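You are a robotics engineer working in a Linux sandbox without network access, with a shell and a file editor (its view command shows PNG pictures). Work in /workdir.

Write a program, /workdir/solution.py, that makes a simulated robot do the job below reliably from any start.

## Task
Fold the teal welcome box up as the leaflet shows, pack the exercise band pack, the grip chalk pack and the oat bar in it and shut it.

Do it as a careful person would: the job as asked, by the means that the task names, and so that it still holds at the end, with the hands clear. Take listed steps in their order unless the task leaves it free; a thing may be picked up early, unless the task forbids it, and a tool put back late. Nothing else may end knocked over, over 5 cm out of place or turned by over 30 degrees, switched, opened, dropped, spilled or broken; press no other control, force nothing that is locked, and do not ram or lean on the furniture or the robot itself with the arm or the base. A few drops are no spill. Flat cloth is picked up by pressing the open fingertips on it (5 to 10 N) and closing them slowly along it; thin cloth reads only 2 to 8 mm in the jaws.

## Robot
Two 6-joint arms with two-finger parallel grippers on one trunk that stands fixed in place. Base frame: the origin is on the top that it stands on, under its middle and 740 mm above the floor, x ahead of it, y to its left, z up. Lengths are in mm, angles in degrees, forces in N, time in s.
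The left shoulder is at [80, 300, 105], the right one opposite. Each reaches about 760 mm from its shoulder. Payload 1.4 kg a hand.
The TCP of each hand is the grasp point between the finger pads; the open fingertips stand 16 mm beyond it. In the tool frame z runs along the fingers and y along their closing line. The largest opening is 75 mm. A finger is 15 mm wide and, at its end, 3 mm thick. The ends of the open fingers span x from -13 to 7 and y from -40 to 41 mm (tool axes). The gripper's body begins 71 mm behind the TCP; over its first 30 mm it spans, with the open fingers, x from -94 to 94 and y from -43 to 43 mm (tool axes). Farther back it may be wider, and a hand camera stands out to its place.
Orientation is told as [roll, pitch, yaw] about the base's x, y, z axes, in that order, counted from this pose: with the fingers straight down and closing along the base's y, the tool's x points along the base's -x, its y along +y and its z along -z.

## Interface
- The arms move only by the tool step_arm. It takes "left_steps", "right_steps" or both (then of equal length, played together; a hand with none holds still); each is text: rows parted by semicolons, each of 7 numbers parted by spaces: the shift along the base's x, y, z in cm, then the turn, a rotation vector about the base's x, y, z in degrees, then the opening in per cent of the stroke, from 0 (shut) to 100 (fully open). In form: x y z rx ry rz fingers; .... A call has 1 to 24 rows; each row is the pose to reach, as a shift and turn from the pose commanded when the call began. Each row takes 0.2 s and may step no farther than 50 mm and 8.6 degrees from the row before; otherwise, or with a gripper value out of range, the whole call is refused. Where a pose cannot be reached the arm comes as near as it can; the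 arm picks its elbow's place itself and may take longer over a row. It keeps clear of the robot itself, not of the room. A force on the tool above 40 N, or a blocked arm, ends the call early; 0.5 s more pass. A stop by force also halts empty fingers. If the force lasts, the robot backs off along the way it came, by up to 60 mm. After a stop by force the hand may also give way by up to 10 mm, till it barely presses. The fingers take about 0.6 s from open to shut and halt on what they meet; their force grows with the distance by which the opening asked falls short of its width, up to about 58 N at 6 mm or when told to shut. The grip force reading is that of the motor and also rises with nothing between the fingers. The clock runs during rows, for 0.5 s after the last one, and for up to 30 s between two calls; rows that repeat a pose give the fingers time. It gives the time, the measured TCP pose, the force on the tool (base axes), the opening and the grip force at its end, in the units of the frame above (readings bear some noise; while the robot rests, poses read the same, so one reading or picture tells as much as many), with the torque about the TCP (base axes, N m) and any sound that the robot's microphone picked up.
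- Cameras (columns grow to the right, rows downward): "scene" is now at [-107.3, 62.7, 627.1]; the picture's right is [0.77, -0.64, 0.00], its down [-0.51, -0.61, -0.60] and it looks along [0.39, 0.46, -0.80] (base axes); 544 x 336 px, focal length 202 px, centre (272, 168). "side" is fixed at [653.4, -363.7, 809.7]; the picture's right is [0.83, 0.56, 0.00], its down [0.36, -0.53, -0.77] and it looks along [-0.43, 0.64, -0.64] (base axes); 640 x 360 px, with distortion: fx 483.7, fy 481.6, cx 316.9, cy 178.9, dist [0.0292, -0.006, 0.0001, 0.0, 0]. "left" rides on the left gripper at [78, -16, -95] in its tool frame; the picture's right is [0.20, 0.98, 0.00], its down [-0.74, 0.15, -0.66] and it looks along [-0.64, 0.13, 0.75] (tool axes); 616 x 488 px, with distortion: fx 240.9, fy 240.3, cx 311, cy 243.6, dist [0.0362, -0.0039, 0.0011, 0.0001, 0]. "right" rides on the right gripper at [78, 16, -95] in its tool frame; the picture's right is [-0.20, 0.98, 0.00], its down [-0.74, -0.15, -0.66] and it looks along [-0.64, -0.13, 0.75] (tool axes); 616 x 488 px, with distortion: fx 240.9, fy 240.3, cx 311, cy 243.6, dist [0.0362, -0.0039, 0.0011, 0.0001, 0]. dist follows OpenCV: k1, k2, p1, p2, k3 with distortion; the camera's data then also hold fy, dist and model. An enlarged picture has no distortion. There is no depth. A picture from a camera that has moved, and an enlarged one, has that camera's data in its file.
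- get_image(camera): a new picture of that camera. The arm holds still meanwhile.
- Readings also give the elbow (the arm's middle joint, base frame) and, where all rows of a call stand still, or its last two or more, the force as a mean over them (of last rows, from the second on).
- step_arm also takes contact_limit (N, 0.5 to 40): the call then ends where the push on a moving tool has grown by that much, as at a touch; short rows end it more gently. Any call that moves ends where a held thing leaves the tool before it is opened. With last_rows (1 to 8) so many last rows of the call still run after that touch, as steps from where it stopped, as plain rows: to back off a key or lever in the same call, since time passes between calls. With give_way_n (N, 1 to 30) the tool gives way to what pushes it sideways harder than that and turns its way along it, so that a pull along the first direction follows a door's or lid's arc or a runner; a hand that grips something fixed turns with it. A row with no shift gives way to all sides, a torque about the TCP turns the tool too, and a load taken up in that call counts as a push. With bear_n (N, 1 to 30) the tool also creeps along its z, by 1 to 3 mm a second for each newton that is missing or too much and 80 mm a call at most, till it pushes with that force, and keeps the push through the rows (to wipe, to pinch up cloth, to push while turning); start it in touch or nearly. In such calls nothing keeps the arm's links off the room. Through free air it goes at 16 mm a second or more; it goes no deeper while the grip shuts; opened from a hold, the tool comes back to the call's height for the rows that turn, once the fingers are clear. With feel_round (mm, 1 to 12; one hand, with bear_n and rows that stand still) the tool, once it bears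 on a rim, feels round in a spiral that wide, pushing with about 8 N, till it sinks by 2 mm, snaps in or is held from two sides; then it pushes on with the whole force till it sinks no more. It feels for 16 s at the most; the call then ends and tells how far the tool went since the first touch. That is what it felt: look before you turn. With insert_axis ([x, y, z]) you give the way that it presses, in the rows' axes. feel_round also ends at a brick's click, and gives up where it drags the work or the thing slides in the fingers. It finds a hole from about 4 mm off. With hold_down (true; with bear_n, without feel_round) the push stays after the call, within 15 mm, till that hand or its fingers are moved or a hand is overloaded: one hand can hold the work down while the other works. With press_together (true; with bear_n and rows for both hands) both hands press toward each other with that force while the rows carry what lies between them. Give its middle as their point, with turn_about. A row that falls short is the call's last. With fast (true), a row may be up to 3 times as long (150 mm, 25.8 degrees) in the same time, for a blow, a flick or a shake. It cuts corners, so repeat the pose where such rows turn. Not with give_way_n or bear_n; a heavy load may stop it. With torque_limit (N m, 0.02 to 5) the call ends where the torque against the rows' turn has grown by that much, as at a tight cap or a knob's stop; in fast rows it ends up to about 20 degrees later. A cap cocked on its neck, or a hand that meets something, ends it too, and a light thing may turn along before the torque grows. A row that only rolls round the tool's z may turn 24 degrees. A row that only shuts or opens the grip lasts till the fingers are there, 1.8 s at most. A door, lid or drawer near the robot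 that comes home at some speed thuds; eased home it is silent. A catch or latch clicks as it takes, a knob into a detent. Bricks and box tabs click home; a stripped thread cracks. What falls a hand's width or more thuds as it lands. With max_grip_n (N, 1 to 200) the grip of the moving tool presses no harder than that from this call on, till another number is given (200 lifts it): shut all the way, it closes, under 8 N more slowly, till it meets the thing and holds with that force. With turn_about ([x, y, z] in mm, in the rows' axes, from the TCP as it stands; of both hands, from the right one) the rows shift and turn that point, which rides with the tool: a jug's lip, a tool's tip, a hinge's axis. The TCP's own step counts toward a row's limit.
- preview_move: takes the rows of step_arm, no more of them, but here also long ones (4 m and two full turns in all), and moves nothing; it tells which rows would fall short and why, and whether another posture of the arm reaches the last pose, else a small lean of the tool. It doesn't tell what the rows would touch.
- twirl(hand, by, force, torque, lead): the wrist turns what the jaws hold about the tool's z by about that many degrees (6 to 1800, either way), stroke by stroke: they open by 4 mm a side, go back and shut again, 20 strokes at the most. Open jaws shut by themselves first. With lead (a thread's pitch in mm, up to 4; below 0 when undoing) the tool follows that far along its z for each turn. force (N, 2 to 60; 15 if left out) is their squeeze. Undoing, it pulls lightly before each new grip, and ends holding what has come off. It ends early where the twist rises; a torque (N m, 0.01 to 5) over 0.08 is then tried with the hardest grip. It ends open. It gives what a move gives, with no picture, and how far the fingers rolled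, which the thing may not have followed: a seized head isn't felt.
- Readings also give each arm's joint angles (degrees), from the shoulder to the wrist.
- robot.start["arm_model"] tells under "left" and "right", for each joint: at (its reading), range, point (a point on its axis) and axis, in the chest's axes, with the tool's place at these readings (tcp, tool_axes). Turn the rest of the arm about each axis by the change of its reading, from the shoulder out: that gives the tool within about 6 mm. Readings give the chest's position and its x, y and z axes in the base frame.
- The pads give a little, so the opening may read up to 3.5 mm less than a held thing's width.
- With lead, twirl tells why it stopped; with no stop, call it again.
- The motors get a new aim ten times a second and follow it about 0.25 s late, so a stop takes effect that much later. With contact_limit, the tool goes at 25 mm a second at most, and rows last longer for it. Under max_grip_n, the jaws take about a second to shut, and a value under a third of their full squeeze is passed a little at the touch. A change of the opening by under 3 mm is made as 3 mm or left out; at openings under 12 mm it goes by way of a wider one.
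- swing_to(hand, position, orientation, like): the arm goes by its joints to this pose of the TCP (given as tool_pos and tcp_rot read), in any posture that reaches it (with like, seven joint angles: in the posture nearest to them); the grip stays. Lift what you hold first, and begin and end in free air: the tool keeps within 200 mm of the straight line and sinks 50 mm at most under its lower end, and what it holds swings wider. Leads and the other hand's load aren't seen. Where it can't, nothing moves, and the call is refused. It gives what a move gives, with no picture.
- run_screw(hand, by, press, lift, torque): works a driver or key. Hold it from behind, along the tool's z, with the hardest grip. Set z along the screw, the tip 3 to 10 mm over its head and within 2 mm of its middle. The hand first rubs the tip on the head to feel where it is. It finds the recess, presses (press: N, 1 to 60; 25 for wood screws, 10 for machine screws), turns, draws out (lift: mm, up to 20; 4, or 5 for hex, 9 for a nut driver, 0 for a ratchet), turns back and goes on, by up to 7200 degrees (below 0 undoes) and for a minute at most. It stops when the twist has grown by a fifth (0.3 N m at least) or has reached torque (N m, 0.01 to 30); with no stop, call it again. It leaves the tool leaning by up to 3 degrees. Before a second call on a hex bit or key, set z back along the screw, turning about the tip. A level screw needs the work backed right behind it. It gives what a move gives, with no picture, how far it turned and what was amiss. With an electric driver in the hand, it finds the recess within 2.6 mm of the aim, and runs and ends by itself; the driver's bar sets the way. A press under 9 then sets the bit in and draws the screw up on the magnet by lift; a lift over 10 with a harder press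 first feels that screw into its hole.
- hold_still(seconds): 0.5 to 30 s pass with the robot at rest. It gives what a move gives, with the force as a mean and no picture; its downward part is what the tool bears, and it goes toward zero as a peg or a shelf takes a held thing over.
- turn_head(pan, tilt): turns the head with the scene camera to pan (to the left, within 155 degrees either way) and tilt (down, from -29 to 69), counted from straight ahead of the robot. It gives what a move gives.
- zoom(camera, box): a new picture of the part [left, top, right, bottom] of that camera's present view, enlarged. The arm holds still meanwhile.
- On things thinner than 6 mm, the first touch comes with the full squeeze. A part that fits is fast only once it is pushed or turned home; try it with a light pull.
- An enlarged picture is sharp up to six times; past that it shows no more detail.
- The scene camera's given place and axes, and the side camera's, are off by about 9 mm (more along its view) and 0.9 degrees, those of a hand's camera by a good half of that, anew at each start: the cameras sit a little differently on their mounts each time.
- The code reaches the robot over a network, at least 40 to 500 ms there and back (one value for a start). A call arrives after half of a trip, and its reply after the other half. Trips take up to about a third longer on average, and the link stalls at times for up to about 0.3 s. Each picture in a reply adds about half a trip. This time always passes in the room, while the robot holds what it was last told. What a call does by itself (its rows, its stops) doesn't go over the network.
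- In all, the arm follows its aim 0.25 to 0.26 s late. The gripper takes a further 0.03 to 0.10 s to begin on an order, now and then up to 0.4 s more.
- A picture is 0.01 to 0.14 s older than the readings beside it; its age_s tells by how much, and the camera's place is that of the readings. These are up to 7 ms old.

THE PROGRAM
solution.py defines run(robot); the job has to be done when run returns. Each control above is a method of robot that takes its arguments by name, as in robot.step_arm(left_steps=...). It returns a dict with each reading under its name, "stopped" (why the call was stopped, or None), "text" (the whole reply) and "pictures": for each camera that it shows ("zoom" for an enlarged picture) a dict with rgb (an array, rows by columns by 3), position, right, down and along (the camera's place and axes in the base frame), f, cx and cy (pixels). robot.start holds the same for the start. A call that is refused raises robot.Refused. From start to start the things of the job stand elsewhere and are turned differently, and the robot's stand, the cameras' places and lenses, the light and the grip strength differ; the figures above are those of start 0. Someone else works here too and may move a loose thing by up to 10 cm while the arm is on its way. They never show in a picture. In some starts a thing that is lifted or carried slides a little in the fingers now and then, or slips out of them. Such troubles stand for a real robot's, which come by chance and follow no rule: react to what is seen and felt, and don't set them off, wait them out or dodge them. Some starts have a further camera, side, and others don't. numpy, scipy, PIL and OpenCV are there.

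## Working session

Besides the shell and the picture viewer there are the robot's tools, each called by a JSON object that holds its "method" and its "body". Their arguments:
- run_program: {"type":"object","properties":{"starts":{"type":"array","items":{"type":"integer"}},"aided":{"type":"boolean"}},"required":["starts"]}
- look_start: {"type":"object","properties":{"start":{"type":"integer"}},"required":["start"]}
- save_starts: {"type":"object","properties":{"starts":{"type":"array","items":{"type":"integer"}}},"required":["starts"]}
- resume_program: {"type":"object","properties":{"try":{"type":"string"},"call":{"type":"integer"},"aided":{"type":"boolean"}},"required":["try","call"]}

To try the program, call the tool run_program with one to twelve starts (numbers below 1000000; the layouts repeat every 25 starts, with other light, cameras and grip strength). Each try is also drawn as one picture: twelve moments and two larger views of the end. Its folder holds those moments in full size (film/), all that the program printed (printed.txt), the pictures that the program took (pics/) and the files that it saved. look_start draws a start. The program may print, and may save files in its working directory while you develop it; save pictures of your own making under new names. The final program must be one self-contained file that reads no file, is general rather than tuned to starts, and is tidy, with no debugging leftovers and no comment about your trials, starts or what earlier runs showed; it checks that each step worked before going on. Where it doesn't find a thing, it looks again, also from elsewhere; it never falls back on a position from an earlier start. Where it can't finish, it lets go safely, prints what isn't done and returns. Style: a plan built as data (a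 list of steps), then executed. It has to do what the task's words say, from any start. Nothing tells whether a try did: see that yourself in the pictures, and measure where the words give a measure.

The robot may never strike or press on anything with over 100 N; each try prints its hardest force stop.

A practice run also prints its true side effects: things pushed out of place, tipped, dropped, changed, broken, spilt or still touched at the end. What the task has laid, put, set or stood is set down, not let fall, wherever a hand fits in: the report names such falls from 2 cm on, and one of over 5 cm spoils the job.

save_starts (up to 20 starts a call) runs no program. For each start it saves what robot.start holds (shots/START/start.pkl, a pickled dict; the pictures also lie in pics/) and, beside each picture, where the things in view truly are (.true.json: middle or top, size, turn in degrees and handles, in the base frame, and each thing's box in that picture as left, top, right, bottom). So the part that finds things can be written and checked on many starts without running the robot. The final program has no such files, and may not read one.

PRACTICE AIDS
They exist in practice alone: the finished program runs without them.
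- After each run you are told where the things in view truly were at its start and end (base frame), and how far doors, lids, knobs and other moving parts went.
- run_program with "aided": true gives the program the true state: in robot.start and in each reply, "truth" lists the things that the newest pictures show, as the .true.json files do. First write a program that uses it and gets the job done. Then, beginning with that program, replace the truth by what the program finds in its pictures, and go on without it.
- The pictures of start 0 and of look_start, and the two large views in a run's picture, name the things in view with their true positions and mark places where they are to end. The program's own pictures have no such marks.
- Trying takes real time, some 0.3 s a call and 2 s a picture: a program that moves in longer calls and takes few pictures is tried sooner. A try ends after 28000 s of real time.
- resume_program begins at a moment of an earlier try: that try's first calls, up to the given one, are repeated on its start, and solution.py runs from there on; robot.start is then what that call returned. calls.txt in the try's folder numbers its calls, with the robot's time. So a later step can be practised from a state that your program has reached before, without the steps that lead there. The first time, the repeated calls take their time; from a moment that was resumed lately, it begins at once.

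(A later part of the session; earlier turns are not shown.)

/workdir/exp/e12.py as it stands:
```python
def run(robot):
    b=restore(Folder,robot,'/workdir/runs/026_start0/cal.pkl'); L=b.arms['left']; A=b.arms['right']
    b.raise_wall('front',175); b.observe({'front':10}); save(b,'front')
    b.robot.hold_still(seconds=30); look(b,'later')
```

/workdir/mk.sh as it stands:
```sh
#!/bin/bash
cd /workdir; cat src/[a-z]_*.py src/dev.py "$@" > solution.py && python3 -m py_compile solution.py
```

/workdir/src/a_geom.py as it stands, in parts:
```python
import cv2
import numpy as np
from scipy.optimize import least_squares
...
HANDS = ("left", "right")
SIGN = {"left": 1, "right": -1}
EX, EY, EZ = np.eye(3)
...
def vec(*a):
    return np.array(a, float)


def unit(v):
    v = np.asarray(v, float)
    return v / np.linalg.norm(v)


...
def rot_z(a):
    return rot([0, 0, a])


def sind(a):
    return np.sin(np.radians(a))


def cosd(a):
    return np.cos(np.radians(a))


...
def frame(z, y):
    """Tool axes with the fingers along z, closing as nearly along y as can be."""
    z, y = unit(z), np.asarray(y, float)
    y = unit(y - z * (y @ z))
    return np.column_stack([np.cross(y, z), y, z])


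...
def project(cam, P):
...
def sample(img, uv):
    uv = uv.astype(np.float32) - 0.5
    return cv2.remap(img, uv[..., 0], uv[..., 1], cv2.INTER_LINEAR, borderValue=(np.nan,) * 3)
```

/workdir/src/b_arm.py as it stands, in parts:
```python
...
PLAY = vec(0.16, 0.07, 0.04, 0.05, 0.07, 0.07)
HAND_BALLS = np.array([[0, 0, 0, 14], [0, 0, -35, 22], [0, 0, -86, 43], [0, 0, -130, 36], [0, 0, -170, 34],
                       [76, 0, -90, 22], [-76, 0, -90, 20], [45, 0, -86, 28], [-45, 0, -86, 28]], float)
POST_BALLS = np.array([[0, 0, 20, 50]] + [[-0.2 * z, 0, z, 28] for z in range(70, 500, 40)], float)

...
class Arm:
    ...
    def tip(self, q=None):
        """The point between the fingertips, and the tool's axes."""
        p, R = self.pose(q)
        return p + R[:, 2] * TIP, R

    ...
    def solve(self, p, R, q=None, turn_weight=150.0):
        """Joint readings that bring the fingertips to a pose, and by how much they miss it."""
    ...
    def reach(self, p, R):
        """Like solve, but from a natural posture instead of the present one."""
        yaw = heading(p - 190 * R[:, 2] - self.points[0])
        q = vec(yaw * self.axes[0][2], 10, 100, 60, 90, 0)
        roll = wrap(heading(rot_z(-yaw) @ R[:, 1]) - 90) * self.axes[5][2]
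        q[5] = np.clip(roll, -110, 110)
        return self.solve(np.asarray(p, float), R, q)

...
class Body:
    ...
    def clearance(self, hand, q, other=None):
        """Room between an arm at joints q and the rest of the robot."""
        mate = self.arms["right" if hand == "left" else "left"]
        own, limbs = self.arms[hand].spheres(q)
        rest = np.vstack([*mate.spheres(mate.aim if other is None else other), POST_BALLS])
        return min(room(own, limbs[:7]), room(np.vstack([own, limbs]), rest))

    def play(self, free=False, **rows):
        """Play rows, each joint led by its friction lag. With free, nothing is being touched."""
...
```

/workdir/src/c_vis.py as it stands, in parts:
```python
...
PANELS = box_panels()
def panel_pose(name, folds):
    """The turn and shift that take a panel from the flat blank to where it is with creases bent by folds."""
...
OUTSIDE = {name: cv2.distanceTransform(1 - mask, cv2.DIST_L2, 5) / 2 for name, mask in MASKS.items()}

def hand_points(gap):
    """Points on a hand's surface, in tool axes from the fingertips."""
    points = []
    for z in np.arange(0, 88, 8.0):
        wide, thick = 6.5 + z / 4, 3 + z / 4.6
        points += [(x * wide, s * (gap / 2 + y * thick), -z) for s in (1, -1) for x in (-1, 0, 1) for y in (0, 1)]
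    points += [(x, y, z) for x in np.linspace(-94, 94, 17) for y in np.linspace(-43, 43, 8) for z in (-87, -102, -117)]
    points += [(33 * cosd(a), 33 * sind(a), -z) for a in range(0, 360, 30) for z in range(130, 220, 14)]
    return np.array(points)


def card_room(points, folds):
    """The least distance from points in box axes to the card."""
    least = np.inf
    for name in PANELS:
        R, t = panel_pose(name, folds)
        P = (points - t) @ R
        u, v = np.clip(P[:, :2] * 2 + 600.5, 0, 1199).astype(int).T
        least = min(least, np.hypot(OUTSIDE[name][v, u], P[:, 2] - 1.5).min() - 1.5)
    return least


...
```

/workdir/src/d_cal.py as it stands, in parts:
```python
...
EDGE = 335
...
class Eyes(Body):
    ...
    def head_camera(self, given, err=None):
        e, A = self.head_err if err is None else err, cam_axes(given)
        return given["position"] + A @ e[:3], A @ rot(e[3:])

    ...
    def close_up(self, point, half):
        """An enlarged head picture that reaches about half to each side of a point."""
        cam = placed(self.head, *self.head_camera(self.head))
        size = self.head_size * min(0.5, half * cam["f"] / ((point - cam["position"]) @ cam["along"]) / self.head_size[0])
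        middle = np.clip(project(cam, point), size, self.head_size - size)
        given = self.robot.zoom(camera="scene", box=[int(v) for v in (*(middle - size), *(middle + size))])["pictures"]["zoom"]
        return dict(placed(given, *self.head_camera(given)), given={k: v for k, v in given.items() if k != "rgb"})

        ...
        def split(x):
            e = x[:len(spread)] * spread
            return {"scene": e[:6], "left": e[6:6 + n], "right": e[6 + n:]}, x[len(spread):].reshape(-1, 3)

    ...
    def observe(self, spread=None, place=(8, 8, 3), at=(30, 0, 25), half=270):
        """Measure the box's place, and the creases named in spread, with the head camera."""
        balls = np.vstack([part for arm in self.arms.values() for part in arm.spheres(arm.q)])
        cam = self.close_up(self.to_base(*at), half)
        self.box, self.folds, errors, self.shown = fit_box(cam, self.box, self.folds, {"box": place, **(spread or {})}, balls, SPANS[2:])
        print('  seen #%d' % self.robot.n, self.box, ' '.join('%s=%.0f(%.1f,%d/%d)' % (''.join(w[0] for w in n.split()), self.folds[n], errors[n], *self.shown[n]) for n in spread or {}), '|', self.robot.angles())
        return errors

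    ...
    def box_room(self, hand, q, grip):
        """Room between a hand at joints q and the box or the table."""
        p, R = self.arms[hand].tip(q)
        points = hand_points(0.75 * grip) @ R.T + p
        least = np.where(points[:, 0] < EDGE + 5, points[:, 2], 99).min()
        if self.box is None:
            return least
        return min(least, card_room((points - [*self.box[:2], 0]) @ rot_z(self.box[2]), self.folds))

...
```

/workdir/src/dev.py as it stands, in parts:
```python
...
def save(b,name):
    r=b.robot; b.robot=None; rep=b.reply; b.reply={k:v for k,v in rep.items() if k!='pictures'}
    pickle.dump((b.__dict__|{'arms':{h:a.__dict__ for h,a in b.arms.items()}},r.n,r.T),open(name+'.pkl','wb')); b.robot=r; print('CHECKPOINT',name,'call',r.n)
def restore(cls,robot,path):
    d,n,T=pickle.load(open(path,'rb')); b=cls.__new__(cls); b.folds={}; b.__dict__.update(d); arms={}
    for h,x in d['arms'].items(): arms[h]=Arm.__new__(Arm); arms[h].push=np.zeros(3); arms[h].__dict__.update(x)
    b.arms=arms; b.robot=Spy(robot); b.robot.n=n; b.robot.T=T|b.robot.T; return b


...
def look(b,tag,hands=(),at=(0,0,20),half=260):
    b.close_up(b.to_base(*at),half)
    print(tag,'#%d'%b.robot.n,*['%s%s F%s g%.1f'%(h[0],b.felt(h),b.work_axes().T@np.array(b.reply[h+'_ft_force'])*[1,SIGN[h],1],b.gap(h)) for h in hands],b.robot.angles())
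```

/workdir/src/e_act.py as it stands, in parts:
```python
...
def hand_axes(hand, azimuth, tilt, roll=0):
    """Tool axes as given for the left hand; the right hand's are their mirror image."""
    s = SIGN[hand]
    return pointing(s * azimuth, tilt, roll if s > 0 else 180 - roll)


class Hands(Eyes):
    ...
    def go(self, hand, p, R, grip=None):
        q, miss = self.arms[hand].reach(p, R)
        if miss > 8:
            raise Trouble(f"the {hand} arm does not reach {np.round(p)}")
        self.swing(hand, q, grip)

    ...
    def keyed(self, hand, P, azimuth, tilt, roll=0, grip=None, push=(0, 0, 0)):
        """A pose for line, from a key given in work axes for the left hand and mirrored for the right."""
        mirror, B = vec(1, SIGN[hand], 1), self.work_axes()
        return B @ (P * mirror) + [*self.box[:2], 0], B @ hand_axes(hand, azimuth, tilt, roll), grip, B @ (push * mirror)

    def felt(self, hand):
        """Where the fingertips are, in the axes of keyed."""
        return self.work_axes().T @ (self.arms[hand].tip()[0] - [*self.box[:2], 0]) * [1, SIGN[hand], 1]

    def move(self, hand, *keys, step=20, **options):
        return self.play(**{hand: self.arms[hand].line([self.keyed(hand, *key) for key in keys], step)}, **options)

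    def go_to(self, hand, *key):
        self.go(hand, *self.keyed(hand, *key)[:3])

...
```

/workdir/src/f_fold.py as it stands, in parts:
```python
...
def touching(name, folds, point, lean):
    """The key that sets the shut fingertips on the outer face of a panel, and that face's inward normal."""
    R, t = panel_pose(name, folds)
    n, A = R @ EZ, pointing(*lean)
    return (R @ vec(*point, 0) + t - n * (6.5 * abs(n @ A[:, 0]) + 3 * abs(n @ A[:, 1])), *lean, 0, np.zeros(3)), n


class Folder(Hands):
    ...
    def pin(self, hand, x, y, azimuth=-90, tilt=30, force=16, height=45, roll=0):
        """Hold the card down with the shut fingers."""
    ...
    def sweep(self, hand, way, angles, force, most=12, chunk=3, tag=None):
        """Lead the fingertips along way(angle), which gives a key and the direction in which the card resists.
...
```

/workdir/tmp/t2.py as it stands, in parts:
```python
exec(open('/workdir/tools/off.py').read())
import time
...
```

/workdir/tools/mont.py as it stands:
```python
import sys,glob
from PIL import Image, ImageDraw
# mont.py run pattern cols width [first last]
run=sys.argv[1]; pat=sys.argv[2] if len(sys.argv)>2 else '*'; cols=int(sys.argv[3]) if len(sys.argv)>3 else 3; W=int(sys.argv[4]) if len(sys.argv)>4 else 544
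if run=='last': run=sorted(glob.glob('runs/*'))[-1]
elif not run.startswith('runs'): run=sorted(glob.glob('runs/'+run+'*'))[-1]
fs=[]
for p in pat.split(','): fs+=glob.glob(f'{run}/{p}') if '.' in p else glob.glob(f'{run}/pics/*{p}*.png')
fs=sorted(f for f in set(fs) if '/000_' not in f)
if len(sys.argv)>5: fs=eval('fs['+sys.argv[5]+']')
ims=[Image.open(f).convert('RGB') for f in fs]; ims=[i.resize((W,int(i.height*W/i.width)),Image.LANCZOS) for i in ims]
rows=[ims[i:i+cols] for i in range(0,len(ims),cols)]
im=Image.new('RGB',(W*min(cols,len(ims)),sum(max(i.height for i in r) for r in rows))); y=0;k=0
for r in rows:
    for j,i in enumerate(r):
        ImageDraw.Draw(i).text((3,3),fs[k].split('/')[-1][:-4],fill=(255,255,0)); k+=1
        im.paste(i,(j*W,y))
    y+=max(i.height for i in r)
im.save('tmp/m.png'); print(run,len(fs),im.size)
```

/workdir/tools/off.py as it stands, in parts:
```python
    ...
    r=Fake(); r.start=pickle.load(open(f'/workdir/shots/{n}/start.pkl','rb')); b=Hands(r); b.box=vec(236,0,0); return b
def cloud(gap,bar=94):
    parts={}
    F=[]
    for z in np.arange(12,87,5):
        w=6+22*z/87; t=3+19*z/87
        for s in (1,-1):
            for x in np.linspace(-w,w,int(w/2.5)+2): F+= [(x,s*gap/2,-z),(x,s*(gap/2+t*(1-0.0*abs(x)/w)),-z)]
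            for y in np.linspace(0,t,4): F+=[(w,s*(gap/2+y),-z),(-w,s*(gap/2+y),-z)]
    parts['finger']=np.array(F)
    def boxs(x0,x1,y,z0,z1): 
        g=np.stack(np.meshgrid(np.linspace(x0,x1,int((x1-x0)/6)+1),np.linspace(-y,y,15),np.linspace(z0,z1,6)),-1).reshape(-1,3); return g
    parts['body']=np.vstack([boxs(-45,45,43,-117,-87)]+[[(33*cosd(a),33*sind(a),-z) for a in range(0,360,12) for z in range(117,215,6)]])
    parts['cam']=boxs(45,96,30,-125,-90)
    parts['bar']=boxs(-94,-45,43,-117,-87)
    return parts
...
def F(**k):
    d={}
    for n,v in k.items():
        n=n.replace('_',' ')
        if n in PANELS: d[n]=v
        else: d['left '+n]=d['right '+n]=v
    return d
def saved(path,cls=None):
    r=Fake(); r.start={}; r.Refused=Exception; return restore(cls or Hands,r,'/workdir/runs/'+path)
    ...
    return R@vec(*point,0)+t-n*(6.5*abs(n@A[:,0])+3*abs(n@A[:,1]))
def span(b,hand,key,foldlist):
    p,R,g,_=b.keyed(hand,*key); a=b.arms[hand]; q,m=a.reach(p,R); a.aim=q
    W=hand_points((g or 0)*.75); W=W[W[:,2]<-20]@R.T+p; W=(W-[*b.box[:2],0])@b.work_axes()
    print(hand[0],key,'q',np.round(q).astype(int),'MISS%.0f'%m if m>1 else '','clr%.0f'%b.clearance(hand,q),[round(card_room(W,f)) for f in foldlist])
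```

View /workdir/runs/034_start0/film.png

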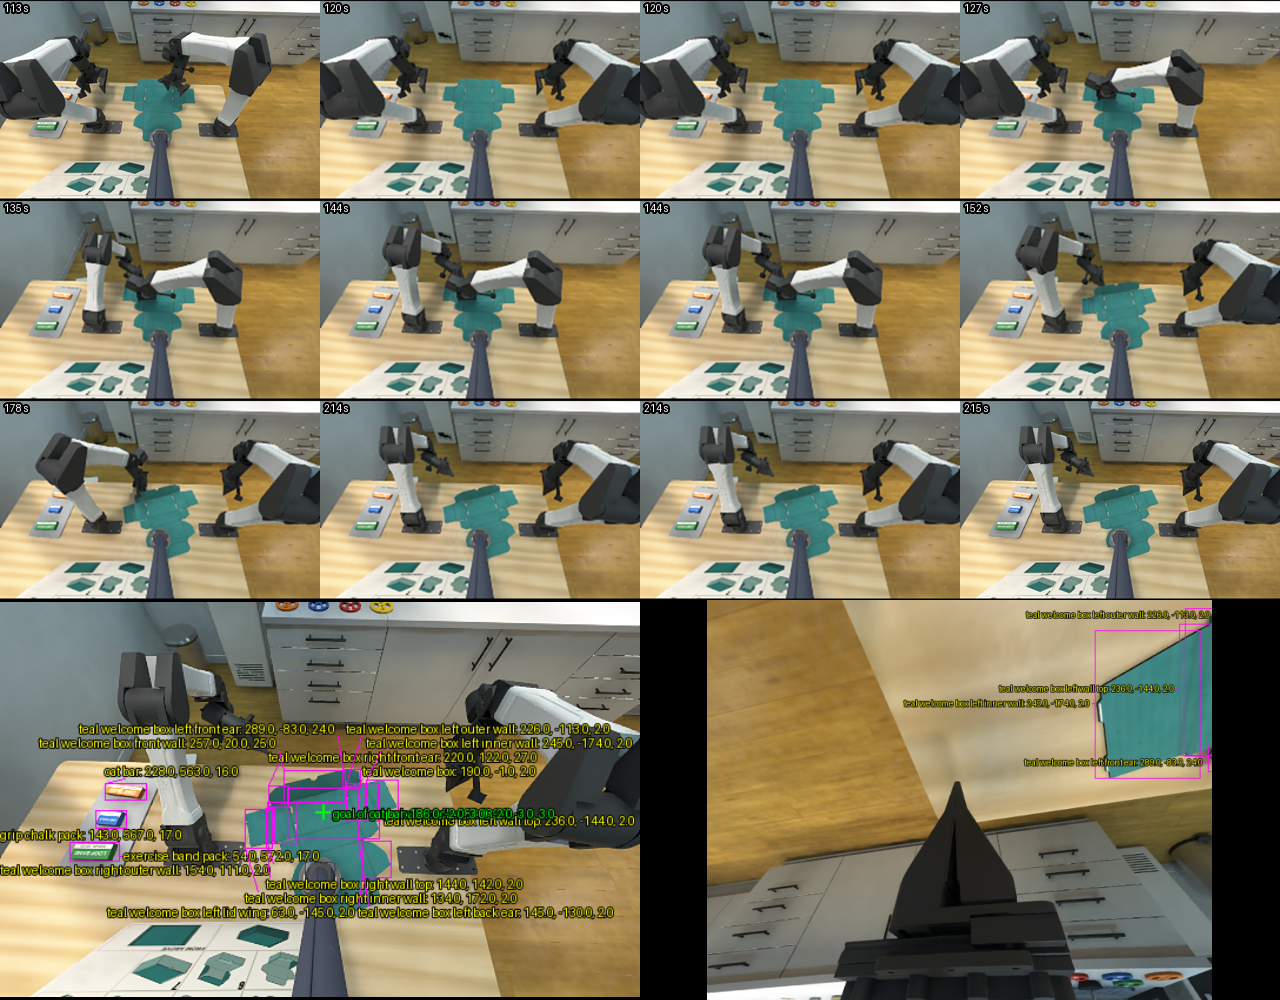

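```bash
cd /workdir && cat > tmp/t1.py <<'E'
exec(open('tools/off.py').read())
b=saved('026_start0/cal.pkl',Folder); print(b.box)
FL=[F(back=a) for a in (90,100,110,120,130,150,170)]
span(b,'right',(vec(-3,-35,3),-25,25,200,0),FL)
span(b,'right',(vec(-40,10,3),-90,18,0,0),FL)
span(b,'left',(vec(54,40,48),-90,20,0,0),FL)
span(b,'left',(vec(10,40,12),-90,20,0,0),FL)
b=saved('031_start0/front.pkl',Folder); print(b.box,b.folds,[b.felt(h) for h in HANDS])
E
python3 tmp/t1.py
```

```text
[ 260.3   11.  -180.8]
r (array([ -3., -35.,   3.]), -25, 25, 200, 0) q [ 73  22 103  33 109 -24]  clr134 [17, 17, 7, -1, -1, -1, 4]
r (array([-40.,  10.,   3.]), -90, 18, 0, 0) q [ 53  10 120  32  80  54]  clr90 [-1, -1, -1, -1, -1, -1, 1]
l (array([54., 40., 48.]), -90, 20, 0, 0) q [ 31  19 100  54  73  32]  clr35 [-1, -1, -1, -1, 2, 50, 62]
l (array([10., 40., 12.]), -90, 20, 0, 0) q [ 35  14 115  42  74  36]  clr41 [1, -1, -1, -1, -1, -1, 18]
[ 258.7   11.5 -179.7] {'front': np.float64(43.348281498042525)} [array([-25.6, 326.6,  68.8]), array([-30.2, 348.3,  70.3])]
```

```bash
cd /workdir && sed -i 's|W=(W-\[\*b.box\[:2\],0\])@b.work_axes()$|W=(W-[*b.box[:2],0])@rot_z(b.box[2])|' tools/off.py && sed -i 's/F(back=a)/F(front=a)/' tmp/t1.py && python3 tmp/t1.py
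cat > exp/e13.py <<'E'
def run(robot):
    b=restore(Folder,robot,'/workdir/runs/031_start0/front.pkl'); L=b.arms['left']; A=b.arms['right']
    b.observe({'front':10})
    b.pin('right',-40,10,-90,18,17)
    lean=(-90,20,0)
    def way(a):
        R,t=panel_pose('back',{'back':a}); E=R@vec(111.5,30,0)+t
        if a<=100: return (E+[9,0,-10],*lean,0,np.zeros(3)), R@EZ
        k,n=touching('back',{'back':a},(102,30),lean); return k,n
    k=way(45)[0]
    b.go_to('left',k[0]+[12,0,40],*lean,0); b.move('left',(k[0]+[8,0,0],*lean))
    b.sweep('left',way,np.arange(50,171,6),2,9,tag='over')
    b.move('left',*[way(a)[0] for a in (140,120,100,80,60)]); look(b,'rest',['left'])
E
./mk.sh exp/e13.py
```

```text
[ 260.3   11.  -180.8]
r (array([ -3., -35.,   3.]), -25, 25, 200, 0) q [ 73  22 103  33 109 -24]  clr134 [17, 17, 17, 17, 17, 7, 13]
r (array([-40.,  10.,   3.]), -90, 18, 0, 0) q [ 53  10 120  32  80  54]  clr90 [12, 13, 16, 20, 20, 20, 20]
l (array([54., 40., 48.]), -90, 20, 0, 0) q [ 31  19 100  54  73  32]  clr35 [7, 9, 13, 22, 32, 50, 62]
l (array([10., 40., 12.]), -90, 20, 0, 0) q [ 35  14 115  42  74  36]  clr41 [21, 12, 4, -1, 0, 3, 19]
[ 258.7   11.5 -179.7] {'front': np.float64(43.348281498042525)} [array([-25.6, 326.6,  68.8]), array([-30.2, 348.3,  70.3])]
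```

{"method": "resume_program", "body": {"try": "031_start0", "call": 101, "aided": true}}

```text
start 0: the program ran to its end; ended at 182 s after 30 calls; force stops 0; side effects: welcome is still touched; welcome front is still touched; picture: runs/035_start0/film.png
truly, at the start (base frame, mm): teal welcome box middle [217.0, 220.0, 2.0], turned 87.0 degrees; exercise band pack middle [54.0, 572.0, 17.0], turned 91.0 degrees; teal welcome box inside top [213.0, 220.0, 3.0], turned 87.0 degrees; grip chalk pack middle [143.0, 567.0, 17.0], turned 87.0 degrees; oat bar middle [228.0, 563.0, 16.0], turned 84.0 degrees; teal welcome box right front ear middle [304.0, 323.0, 2.0], turned to -0.0 degrees (shut 90.0, open 0.0); teal welcome box front wall middle [299.0, 215.0, 2.0], turned to 0.0 degrees (shut 90.0, open 0.0); teal welcome box right outer wall middle [223.0, 337.0, 2.0], turned to -0.0 degrees (shut 90.0, open 0.0); teal welcome box right wall top middle [225.0, 369.0, 2.0], turned to 0.0 degrees (shut 90.0, open 0.0); teal welcome box right inner wall middle [227.0, 401.0, 2.0], turned to 0.0 degrees (shut 90.0, open 0.0); teal welcome box left front ear middle [292.0, 106.0, 2.0], turned to -0.0 degrees (shut 90.0, open 0.0); teal welcome box right back ear middle [141.0, 333.0, 2.0], turned to 0.0 degrees (shut 90.0, open 0.0); teal welcome box left outer wall middle [210.0, 102.0, 2.0], turned to -0.0 degrees (shut 90.0, open 0.0); teal welcome box back wall middle [133.0, 225.0, 2.0], turned to -0.0 degrees (shut 90.0, open 0.0); teal welcome box left wall top middle [208.0, 70.0, 2.0], turned to 0.0 degrees (shut 90.0, open 0.0); teal welcome box left inner wall middle [206.0, 38.0, 2.0], turned to 0.0 degrees (shut 90.0,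 open 0.0)
truly, at the end (base frame, mm): teal welcome box middle [259.0, 14.0, 2.0], turned 90.0 degrees; exercise band pack middle [54.0, 572.0, 17.0], turned 91.0 degrees; teal welcome box inside top [255.0, 14.0, 3.0], turned 90.0 degrees; grip chalk pack middle [143.0, 567.0, 17.0], turned 87.0 degrees; oat bar middle [228.0, 563.0, 16.0], turned 84.0 degrees; teal welcome box back wall middle [176.0, 13.0, 2.0], turned to 0.1 degrees (shut 90.0, open 0.0); teal welcome box front wall middle [303.0, 14.0, 29.0], turned to 109.6 degrees (shut 90.0, open 0.0); teal welcome box right front ear middle [303.0, 123.0, 28.0], turned to -1.4 degrees (shut 90.0, open 0.0); teal welcome box left back ear middle [178.0, -96.0, 2.0], turned to 0.3 degrees (shut 90.0, open 0.0); teal welcome box left outer wall middle [260.0, -104.0, 2.0], turned to 0.1 degrees (shut 90.0, open 0.0); teal welcome box lid middle [95.0, 12.0, 2.0], turned to -0.1 degrees (shut 90.0, open 0.0); teal welcome box left front ear middle [305.0, -95.0, 28.0], turned to -1.4 degrees (shut 90.0, open 0.0); teal welcome box right back ear middle [177.0, 122.0, 2.0], turned to 0.2 degrees (shut 90.0, open 0.0); teal welcome box right outer wall middle [258.0, 131.0, 2.0], turned to 0.0 degrees (shut 90.0, open 0.0); teal welcome box left wall top middle [260.0, -136.0, 2.0], turned to -0.1 degrees (shut 90.0, open 0.0); teal welcome box left lid wing middle [95.0, -86.0, 2.0], turned to 0.0 degrees (shut 90.0, open 0.0)
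truly, parts that move: teal welcome box right front ear turns from 90 (shut) to 0 (open) degrees: -0 at the start, -3 to 0.2 on the way, -1.4 at the end; teal welcome box front wall turns from 90 (shut) to 0 (open) degrees: 0 at the start, 0 to 135.5 on the way, 109.6 at the end; teal welcome box right outer wall turns from 90 (shut) to 0 (open) degrees: -0 at the start, -0 to 0.1 on the way, 0 at the end; teal welcome box right wall top turns from 90 (shut) to 0 (open) degrees: 0 at the start, -0.1 to 0 on the way, -0.1 at the end; teal welcome box right inner wall turns from 90 (shut) to 0 (open) degrees: 0 at the start, 0 to 0.1 on the way, 0.1 at the end; teal welcome box left front ear turns from 90 (shut) to 0 (open) degrees: -0 at the start, -3 to -0 on the way, -1.4 at the end; teal welcome box right back ear turns from 90 (shut) to 0 (open) degrees: 0 at the start, 0 to 0.2 on the way, 0.2 at the end; teal welcome box left outer wall turns from 90 (shut) to 0 (open) degrees: -0 at the start, -0 to 0.5 on the way, 0.1 at the end
  seen #102 [ 258.8   11.6 -179.8] f=44(1.9,36/38) | box 259,14,2 y-180 t0 fw?=45
over 62 f2.0 lag-3.2 #113 l[86.7 32.7 39.7] F[ 6.1 -1.7 -0.4] g0.0 box 259,14,2 y-180 t0 fw=63
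over 80 f1.6 lag3.8 #115 l[77.6 32.  43.9] F[ 6.7 -1.6 -0.4] g0.0 box 259,14,2 y-180 t0 fw=73
over 98 f2.0 lag5.8 #117 l[62.7 32.4 46.5] F[ 5.5 -0.4  1.7] g0.0 box 259,14,2 y-180 t0 fw=88
over 116 f2.7 lag7.9 #119 l[50.3 32.  44.8] F[ 7.2 -0.8  2.3] g0.0 box 259,14,2 y-180 t0 fw=102
over 134 f3.7 lag-0.3 #121 l[29.9 34.2 35.9] F[ 6.6 -1.2  1.6] g0.0 box 259,14,2 y-180 t0 fw=134
over 152 f3.7 lag10.3 #123 l[32.3 27.6 30.8] F[ 6.7 -2.4  4.6] g0.0 box 259,14,2 y-180 t0 fw=135 lfe=-2 rfe=-2
over 170 f5.9 lag9.4 #125 l[46.4 22.9 16.1] F[7.1 0.8 6.6] g0.0 box 259,14,2 y-180 t0 fw=135 lfe=-3 rfe=-3
over 170 f8.7 lag6.7 #127 l[50.2 24.2 12.7] F[ 6.7 -0.   6.5] g0.0 box 259,14,2 y-180 t0 fw=135 lfe=-2 rfe=-2
over 170 f9.0 lag6.1 #129 l[50.7 25.  12. ] F[7.6 0.5 7. ] g0.0 box 259,14,2 y-180 t0 fw=135 lfe=-2 rfe=-2
rest #131 l[93.4 29.7 40.6] F[-3.3  1.5 -1. ] g0.0 box 259,14,2 y-180 t0 fw=110
```

```bash
cd /workdir && ls runs/035_start0/film runs/035_start0/pics | head -40; python3 - <<'E'
from PIL import Image
import glob
fs=sorted(glob.glob('/workdir/runs/035_start0/film/*.png'))
im=Image.open(fs[-1]); print(im.size)
z=sorted(glob.glob('/workdir/runs/035_start0/pics/*.png'))
a=Image.open(z[-1]); c=Image.open(z[-5]); print(a.size)
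o=Image.new('RGB',(1600,1000)); o.paste(im.resize((800,500)),(0,0)); o.paste(a.resize((800,494)),(800,0)); o.paste(c.resize((800,494)),(0,500)); o.paste(Image.open(z[-8]).resize((800,494)),(800,500)); o.save('/workdir/tmp/m.png')
E
```

```text
runs/035_start0/film:
00_113s.png
01_120s.png
02_127s.png
03_127s.png
04_135s.png
05_142s.png
06_152s.png
07_161s.png
08_170s.png
09_170s.png
10_179s.png
11_182s.png

runs/035_start0/pics:
126_zoom.json
126_zoom.png
127_zoom.json
127_zoom.png
140_zoom.json
140_zoom.png
142_zoom.json
142_zoom.png
144_zoom.json
144_zoom.png
146_zoom.json
146_zoom.png
148_zoom.json
148_zoom.png
150_zoom.json
150_zoom.png
152_zoom.json
152_zoom.png
155_zoom.json
155_zoom.png
157_zoom.json
157_zoom.png
159_zoom.json
159_zoom.png
(640, 400)
(544, 336)
```

View /workdir/tmp/m.png

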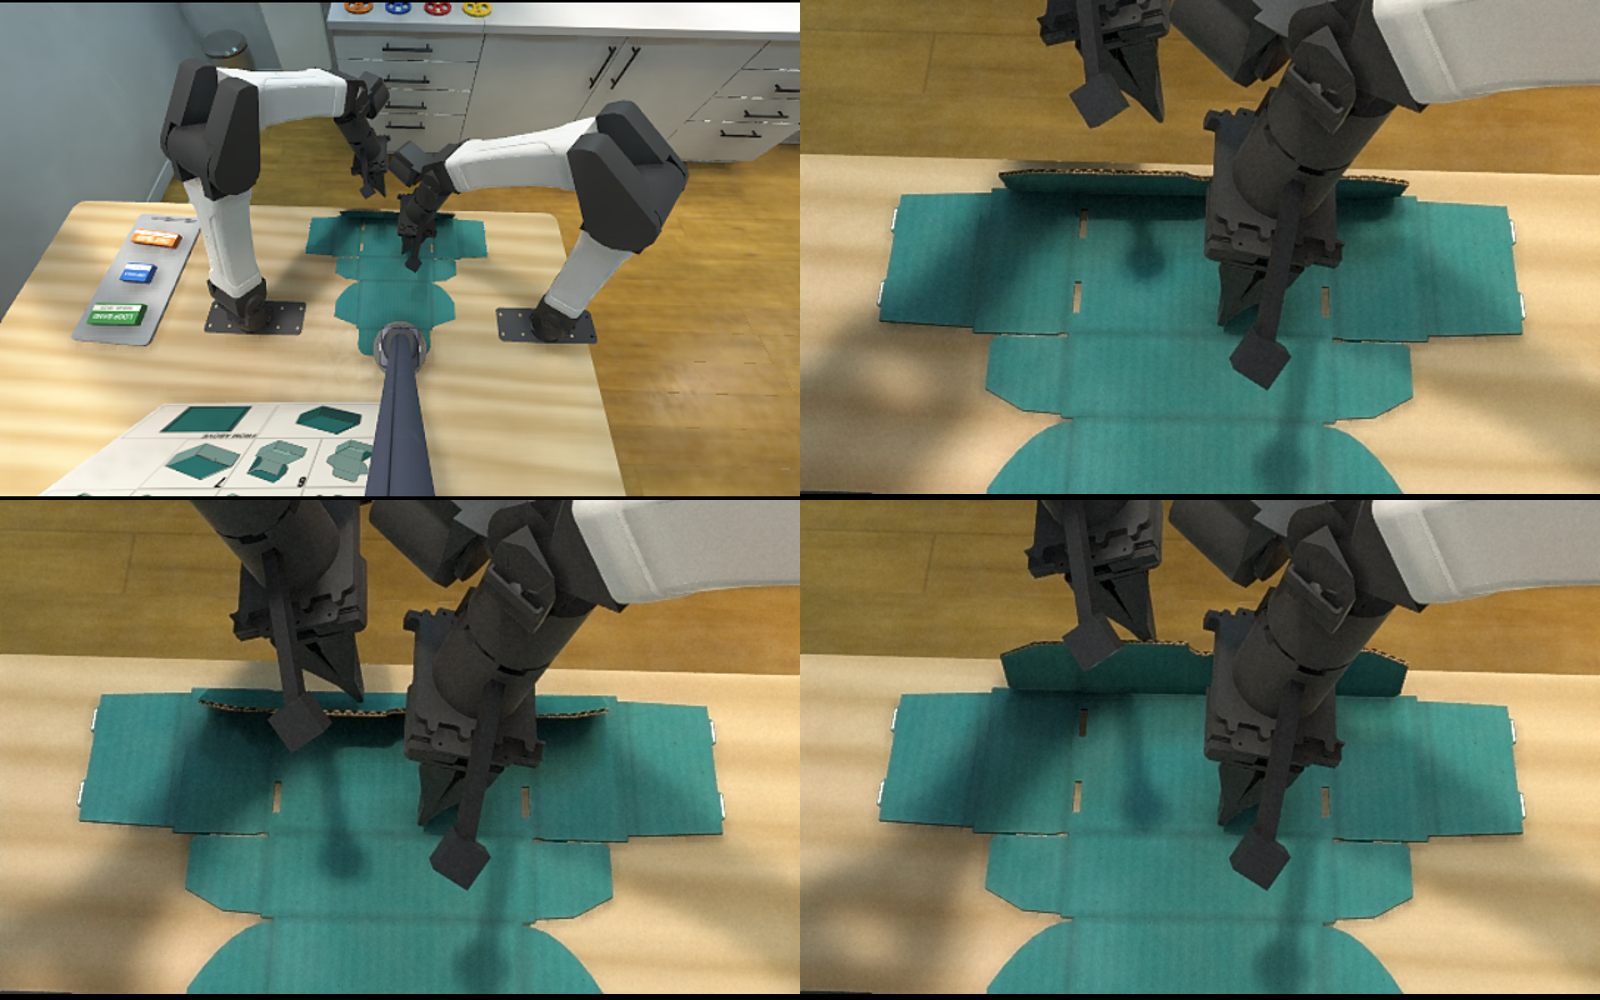

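```bash
cd /workdir && cat > exp/e14.py <<'E'
def run(robot):
    b=restore(Folder,robot,'/workdir/runs/026_start0/cal.pkl'); L=b.arms['left']; A=b.arms['right']
    from PIL import Image
    hp=b.head_camera(b.head)[0]; p=vec(150,-110,50); k=0
    b.go('right',vec(330,-420,120),hand_axes('right',-90,0,0))
    for nm,grip in (('y',0),('y',100),('x',100),('x',0)):
        p=vec(300,20,80); ray=unit(p+[0,80,40]-hp); z=unit(vec(0,-1,-0.3)); z=unit(z-ray*(z@ray))
        best=None
        for s in (1,-1):
            R=frame(z,s*ray) if nm=='y' else frame(z,s*np.cross(ray,z))
            q,m=L.reach(p,R)
            if best is None or m+abs(q[5])/100<best[0]: best=(m+abs(q[5])/100,R)
        b.go('left',p,best[1],grip); b.play(left=[(L.aim,grip,np.zeros(3))]*4)
        t,R=L.tip(); cam=b.close_up(t-R[:,2]*95,210)
        u=R[:,0] if nm=='y' else R[:,1]
        Z,U=np.meshgrid(np.arange(-230,20,0.33),np.arange(-110,110,0.33))
        im=np.nan_to_num(sample(cam['rgb'].astype(np.float32),project(cam,t+Z[...,None]*R[:,2]+U[...,None]*u)))
        im=np.clip((im/255)**0.55*255,0,255).astype(np.uint8)
        for zz in range(-220,20,20):
            x=int((zz+230)/0.33); im[::4,x]=(255,0,0); cv2.putText(im,str(zz),(x,12),0,0.4,(255,255,0))
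        for uu in range(-100,110,20):
            y=int((uu+110)/0.33); im[y,::4]=(255,0,0); cv2.putText(im,('x' if nm=='y' else 'y')+str(uu),(2,y),0,0.4,(255,255,0))
        Image.fromarray(im).save('h%d.png'%k); k+=1; print(nm,grip,best[0],R.T@unit(t-hp))
E
./mk.sh exp/e14.py
```

```text
(no output)
```

{"method": "resume_program", "body": {"try": "026_start0", "call": 77, "aided": true}}

```text
start 0: the program ran to its end; ended at 140 s after 13 calls; force stops 0; side effects: none; picture: runs/036_start0/film.png
truly, at the start (base frame, mm): teal welcome box middle [217.0, 220.0, 2.0], turned 87.0 degrees; exercise band pack middle [54.0, 572.0, 17.0], turned 91.0 degrees; teal welcome box inside top [213.0, 220.0, 3.0], turned 87.0 degrees; grip chalk pack middle [143.0, 567.0, 17.0], turned 87.0 degrees; oat bar middle [228.0, 563.0, 16.0], turned 84.0 degrees; teal welcome box right front ear middle [304.0, 323.0, 2.0], turned to -0.0 degrees (shut 90.0, open 0.0); teal welcome box front wall middle [299.0, 215.0, 2.0], turned to 0.0 degrees (shut 90.0, open 0.0); teal welcome box right outer wall middle [223.0, 337.0, 2.0], turned to -0.0 degrees (shut 90.0, open 0.0); teal welcome box right wall top middle [225.0, 369.0, 2.0], turned to 0.0 degrees (shut 90.0, open 0.0); teal welcome box right inner wall middle [227.0, 401.0, 2.0], turned to 0.0 degrees (shut 90.0, open 0.0); teal welcome box left front ear middle [292.0, 106.0, 2.0], turned to -0.0 degrees (shut 90.0, open 0.0); teal welcome box right back ear middle [141.0, 333.0, 2.0], turned to 0.0 degrees (shut 90.0, open 0.0); teal welcome box left outer wall middle [210.0, 102.0, 2.0], turned to -0.0 degrees (shut 90.0, open 0.0); teal welcome box back wall middle [133.0, 225.0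, 2.0], turned to -0.0 degrees (shut 90.0, open 0.0); teal welcome box left wall top middle [208.0, 70.0, 2.0], turned to 0.0 degrees (shut 90.0, open 0.0); teal welcome box left inner wall middle [206.0, 38.0, 2.0], turned to 0.0 degrees (shut 90.0, open 0.0)
truly, at the end (base frame, mm): teal welcome box middle [261.0, 13.0, 2.0], turned 89.0 degrees; exercise band pack middle [54.0, 572.0, 17.0], turned 91.0 degrees; teal welcome box inside top [257.0, 13.0, 3.0], turned 89.0 degrees; grip chalk pack middle [143.0, 567.0, 17.0], turned 87.0 degrees; oat bar middle [228.0, 563.0, 16.0], turned 84.0 degrees; teal welcome box front wall middle [344.0, 12.0, 2.0], turned to 0.1 degrees (shut 90.0, open 0.0); teal welcome box right front ear middle [343.0, 121.0, 2.0], turned to 0.2 degrees (shut 90.0, open 0.0); teal welcome box right outer wall middle [262.0, 130.0, 2.0], turned to 0.0 degrees (shut 90.0, open 0.0); teal welcome box back wall middle [178.0, 14.0, 2.0], turned to -0.0 degrees (shut 90.0, open 0.0); teal welcome box right wall top middle [262.0, 163.0, 2.0], turned to -0.1 degrees (shut 90.0, open 0.0); teal welcome box right back ear middle [180.0, 122.0, 2.0], turned to 0.1 degrees (shut 90.0, open 0.0); teal welcome box left front ear middle [342.0, -97.0, 2.0], turned to 0.0 degrees (shut 90.0, open 0.0); teal welcome box left outer wall middle [260.0, -105.0, 2.0], turned to 0.0 degrees (shut 90.0, open 0.0); teal welcome box right inner wall middle [263.0, 194.0, 2.0], turned to 0.1 degrees (shut 90.0, open 0.0); teal welcome box left back ear middle [178.0, -95.0, 2.0], turned to 0.2 degrees (shut 90.0, open 0.0); teal welcome box left wall top middle [260.0, -137.0, 2.0], turned to -0.1 degrees (shut 90.0, open 0.0)
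truly, parts that move: teal welcome box right front ear turns from 90 (shut) to 0 (open) degrees: -0 at the start, -0 to 0.2 on the way, 0.2 at the end; teal welcome box front wall turns from 90 (shut) to 0 (open) degrees: 0 at the start, 0 to 0.1 on the way, 0.1 at the end; teal welcome box right outer wall turns from 90 (shut) to 0 (open) degrees: -0 at the start, -0 to -0 on the way, 0 at the end; teal welcome box right wall top turns from 90 (shut) to 0 (open) degrees: 0 at the start, -0.1 to 0 on the way, -0.1 at the end; teal welcome box right inner wall turns from 90 (shut) to 0 (open) degrees: 0 at the start, 0 to 0.1 on the way, 0.1 at the end; teal welcome box left front ear turns from 90 (shut) to 0 (open) degrees: -0 at the start, -0 to -0 on the way, 0 at the end; teal welcome box right back ear turns from 90 (shut) to 0 (open) degrees: 0 at the start, 0 to 0.1 on the way, 0.1 at the end; teal welcome box left outer wall turns from 90 (shut) to 0 (open) degrees: -0 at the start, -0 to -0 on the way, 0 at the end
y 0 0.19994018214790824 [0.  1.  0.1]
y 100 0.19994018214790824 [0.  1.  0.1]
x 100 0.6804460181432637 [ 1.  -0.   0.1]
x 0 0.6804460181432637 [ 1.  -0.   0.1]
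```

```bash
cd /workdir && python3 tools/mont.py last 'h?.png' 2 760
```

```text
runs/036_start0 4 (1520, 1336)
```

View /workdir/tmp/m.png

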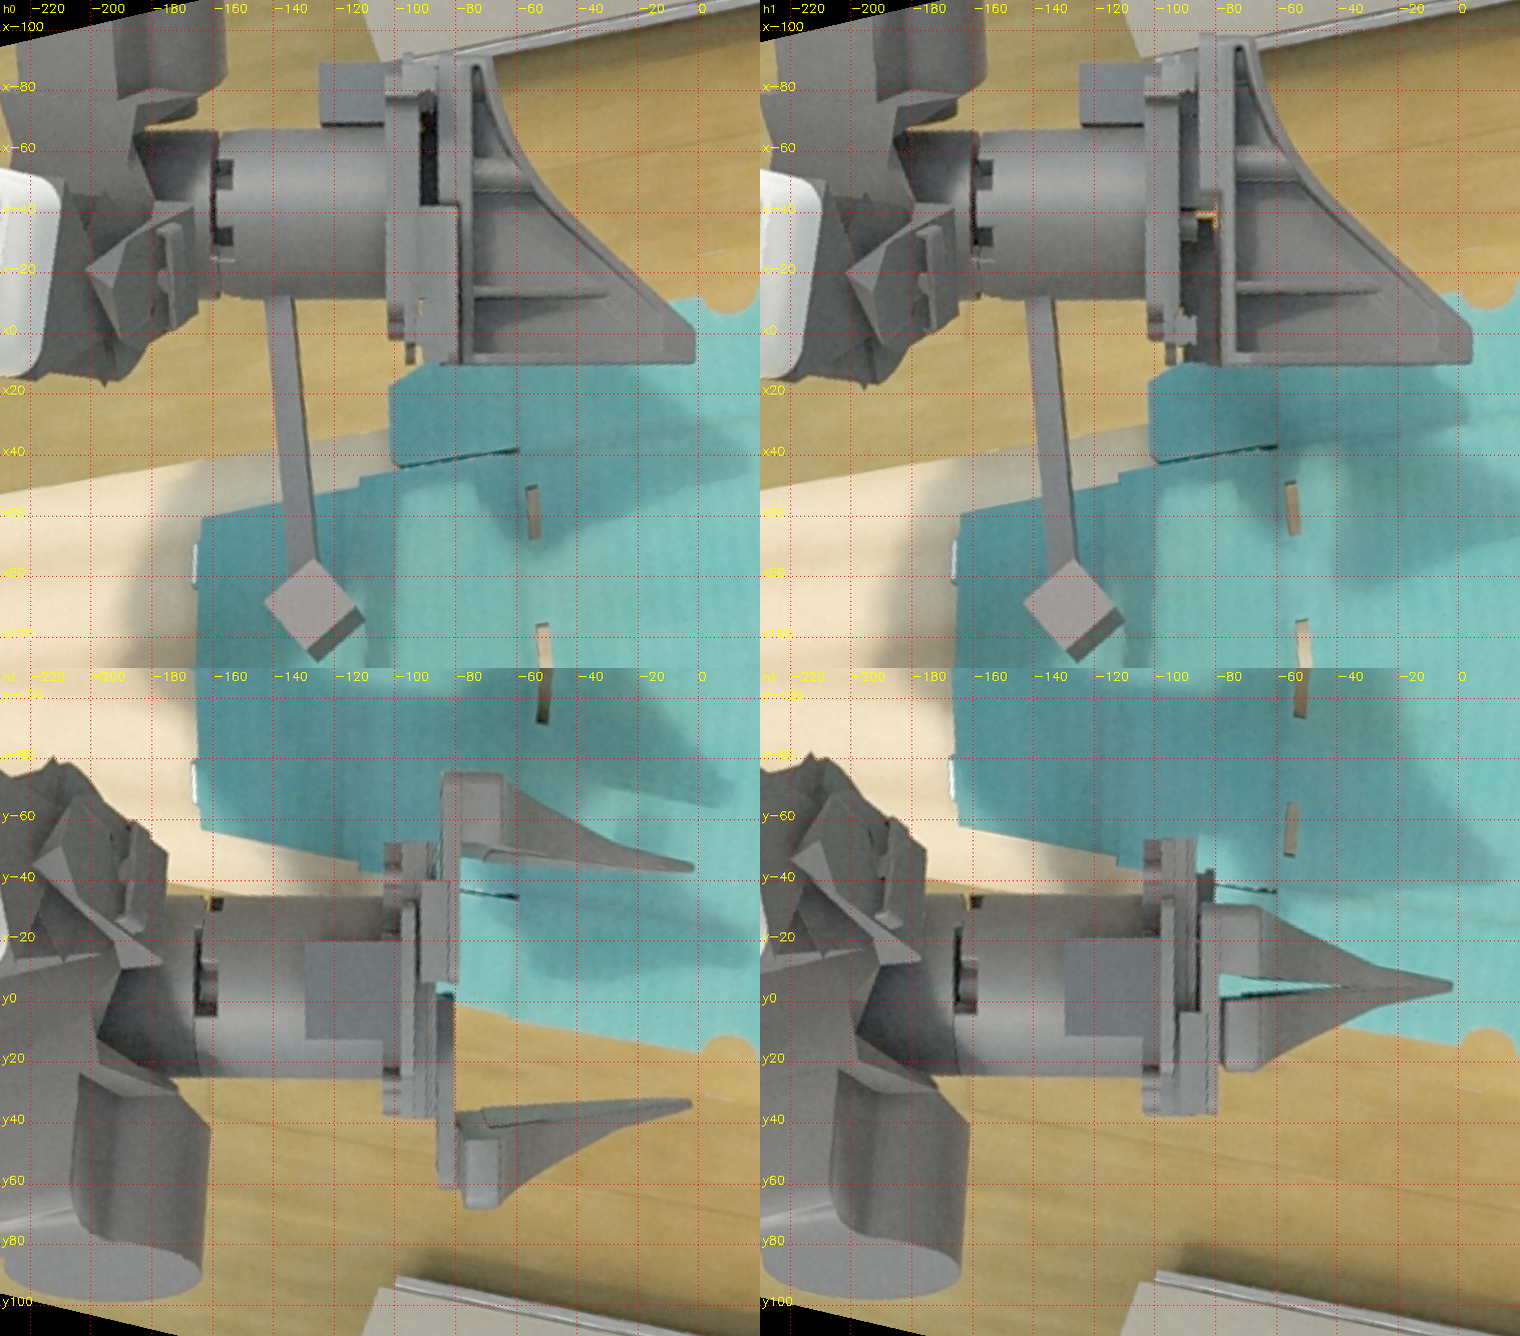

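```bash
cd /workdir
python3 - <<'E'
import re
s=open('src/c_vis.py').read()
a=s.index('def hand_points'); b=s.index('def card_room')
s=s[:a]+'''@lru_cache
def hand_points(hand, gap):
    """Points on a hand's surface, in tool axes from the fingertips. A finger is a triangle with its straight edge at +x."""
    def block(*spans):
        return np.stack(np.meshgrid(*[np.linspace(a, b, int((b - a) / 12) + 2) for a, b in spans]), -1).reshape(-1, 3)

    fingers = []
    for z in (0, 5, 10, 16, 22, 29, 36, 44, 52, 60, 68, 78):
        wide, thick = np.interp(z, (0, 8, 52, 68), (5, 13, 60, 93)), np.interp(z, (0, 20, 30, 65), (2.5, 5.5, 9, 27))
        fingers += [(x, s * (gap / 2 + y), -z) for s in (1, -1) for y in (0, thick) for x in np.linspace(-wide, 7, int(wide / 12) + 2)]
    motor = [(31 * cosd(a) - 43, 31 * sind(a), -z) for a in range(0, 360, 24) for z in range(110, 215, 13)]
    side = -18 * SIGN[hand]
    stalk = [(x, side * x / 85 + y, x / 12 - z) for x in range(-10, 80, 10) for y in (-6, 6) for z in (132, 143)]
    return np.vstack([fingers, block((-93, 7), (-45, 45), (-103, -79)), block((-92, -70), (-17, 17), (-127, -110)), motor,
                      stalk, block((74, 106), (side - 15, side + 15), (-143, -111))])


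'''+s[b:]
open('src/c_vis.py','w').write(s)
s=open('src/a_geom.py').read().replace('import cv2\n','from functools import lru_cache\n\nimport cv2\n',1); open('src/a_geom.py','w').write(s)
s=open('src/d_cal.py').read().replace('hand_points(0.75 * grip)','hand_points(hand, 0.75 * grip)'); open('src/d_cal.py','w').write(s)
s=open('src/b_arm.py').read()
a=s.index('HAND_BALLS ='); b=s.index('POST_BALLS')
s=s[:a]+'''HAND_BALLS = np.array([[-3, 0, 4, 13], [-14, 0, -18, 22], [-20, 0, -45, 30], [-55, 0, -50, 30], [-43, 0, -115, 33], [-43, 0, -155, 34],
                       [90, 0, -111, 32], [45, 0, -118, 18], [10, 0, -120, 14], [-80, 0, -98, 20]]
                      + [[x, y, -73, 26] for x in (-12, -43, -74) for y in (-25, 25)], float)
'''+s[b:]
open('src/b_arm.py','w').write(s)
s=open('tools/off.py').read()
a=s.index('def cloud'); b=s.index('def F(')
s=s[:a]+s[b:]
a=s.index('def span')
s=s[:a]+'''def rooms(b,hand,q,grip,folds,skip=18):
    p,R=b.arms[hand].tip(q); H=hand_points(hand,grip*.75); H=H[H[:,2]<-skip]; W=H@R.T+p
    on=np.where(W[:,0]<EDGE+3,W[:,2],np.hypot(W[:,0]-EDGE,np.maximum(W[:,2],0))).min()
    P=(W-[*b.box[:2],0])@rot_z(b.box[2]); best=(1e9,'',0)
    for name in PANELS:
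        R,t=panel_pose(name,folds); Q=(P-t)@R; u,v=np.clip(Q[:,:2]*2+600.5,0,1199).astype(int).T
        d=np.hypot(OUTSIDE[name][v,u],Q[:,2]-1.5)-1.5; i=d.argmin()
        if d[i]<best[0]: best=(d[i],name,H[i])
    return best,on
def span(b,hand,key,foldlist,cont=False,skip=18):
    p,R,g,_=b.keyed(hand,*key); a=b.arms[hand]; q,m=a.solve(p,R) if cont else a.reach(p,R); a.aim=q
    rs=[rooms(b,hand,q,g or 0,f,skip) for f in foldlist]
    print(hand[0],np.round(key[0]).astype(int),np.round(key[1:4]).astype(int),'q',np.round(q).astype(int),'MISS%.0f'%m if m>1 else '','clr%.0f'%b.clearance(hand,q),'T%.0f'%rs[0][1],
      ' '.join('%.0f%s'%(r[0][0],'(%s@%d,%d,%d)'%(''.join(w[:2] for w in r[0][1].split()),*r[0][2]) if r[0][0]<8 else '') for r in rs))
'''
open('tools/off.py','w').write(s)
E
cat > tmp/t1.py <<'E'
exec(open('tools/off.py').read())
b=saved('026_start0/cal.pkl',Folder); print(b.box)
FL=[F(front=a) for a in (90,100,110,120,130,150,170)]
span(b,'right',(vec(-3,-35,3),-25,25,200,0),FL)
span(b,'right',(vec(-40,10,3),-90,18,0,0),FL)
span(b,'right',(vec(-40,10,3),-75,30,180,0),FL)
span(b,'right',(vec(-40,10,3),-30,40,0,0),FL)
span(b,'right',(vec(-40,10,3),-30,30,-60,0),FL)
span(b,'left',(vec(54,40,48),-90,20,0,0),FL)
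span(b,'left',(vec(10,40,12),-90,20,0,0),FL)
print(b.arms['left'].lo,b.arms['left'].hi)
E
python3 tmp/t1.py
```

```text
[ 260.3   11.  -180.8]
r [ -3 -35   3] [-25  25 200] q [ 73  22 103  33 109 -24]  clr132 T19 16 16 16 16 16 8 12
r [-40  10   3] [-90  18   0] q [ 53  10 120  32  80  54]  clr81 T22 -0(fr@-93,-27,-68) 2(fr@-80,-27,-68) -0(fr@-76,-24,-60) 0(fr@-64,-24,-60) 1(fr@-60,-20,-52) 2(fr@-42,-12,-36) 13
r [-40  10   3] [-75  30 180] q [ 71  -6 143  10  89 -93]  clr62 T19 16 16 16 16 16 16 16
r [-40  10   3] [-30  40   0] q [ 68 -10 152  -1 112 116] MISS16 clr56 T16 13 13 13 13 13 13 13
r [-40  10   3] [-30  30 -60] q [ 67   1 130  21 109  64]  clr16 T17 14 14 14 14 14 14 14
l [54 40 48] [-90  20   0] q [ 31  19 100  54  73  32]  clr40 T67 7(fr@-4,6,-22) 8(fr@7,6,-22) 15 25 35 51 61
l [10 40 12] [-90  20   0] q [ 35  14 115  42  74  36]  clr29 T31 -0(fr@-42,-12,-36) -0(fr@-35,-8,-29) -1(fr@-28,16,-44) -1(fr@-17,0,-36) -1(fr@-16,-6,-22) -0(fr@7,6,-22) 18
[-146.5  -86.5    3.5  -86.5    3.5 -116.5] [171.5 116.5 173.5  86.5 176.5 116.5]
```

```bash
cd /workdir && cat > exp/e13.py <<'E'
def run(robot):
    b=restore(Folder,robot,'/workdir/runs/031_start0/front.pkl'); L=b.arms['left']; A=b.arms['right']
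    b.observe({'front':10})
    b.pin('right',-35,5,-75,30,17,roll=180)
    lean=(-90,20,0)
    def way(a):
        R,t=panel_pose('back',{'back':a}); E=R@vec(111.5,35,0)+t
        if a<=100: return (E+[7,0,-10],*lean,0,np.zeros(3)), R@EZ
        k,n=touching('back',{'back':a},(102,35),lean); return k,n
    k=way(45)[0]
    b.go_to('left',k[0]+[12,0,40],*lean,0); b.move('left',(k[0]+[8,0,0],*lean))
    b.sweep('left',way,np.arange(50,183,6),2,9,tag='over')
    b.robot.hold_still(seconds=10)
    b.move('left',*[way(a)[0] for a in (160,140,120,100,80,60)]); look(b,'rest',['left'])
    b.robot.hold_still(seconds=30); look(b,'later')
E
./mk.sh exp/e13.py
```

```text
(no output)
```

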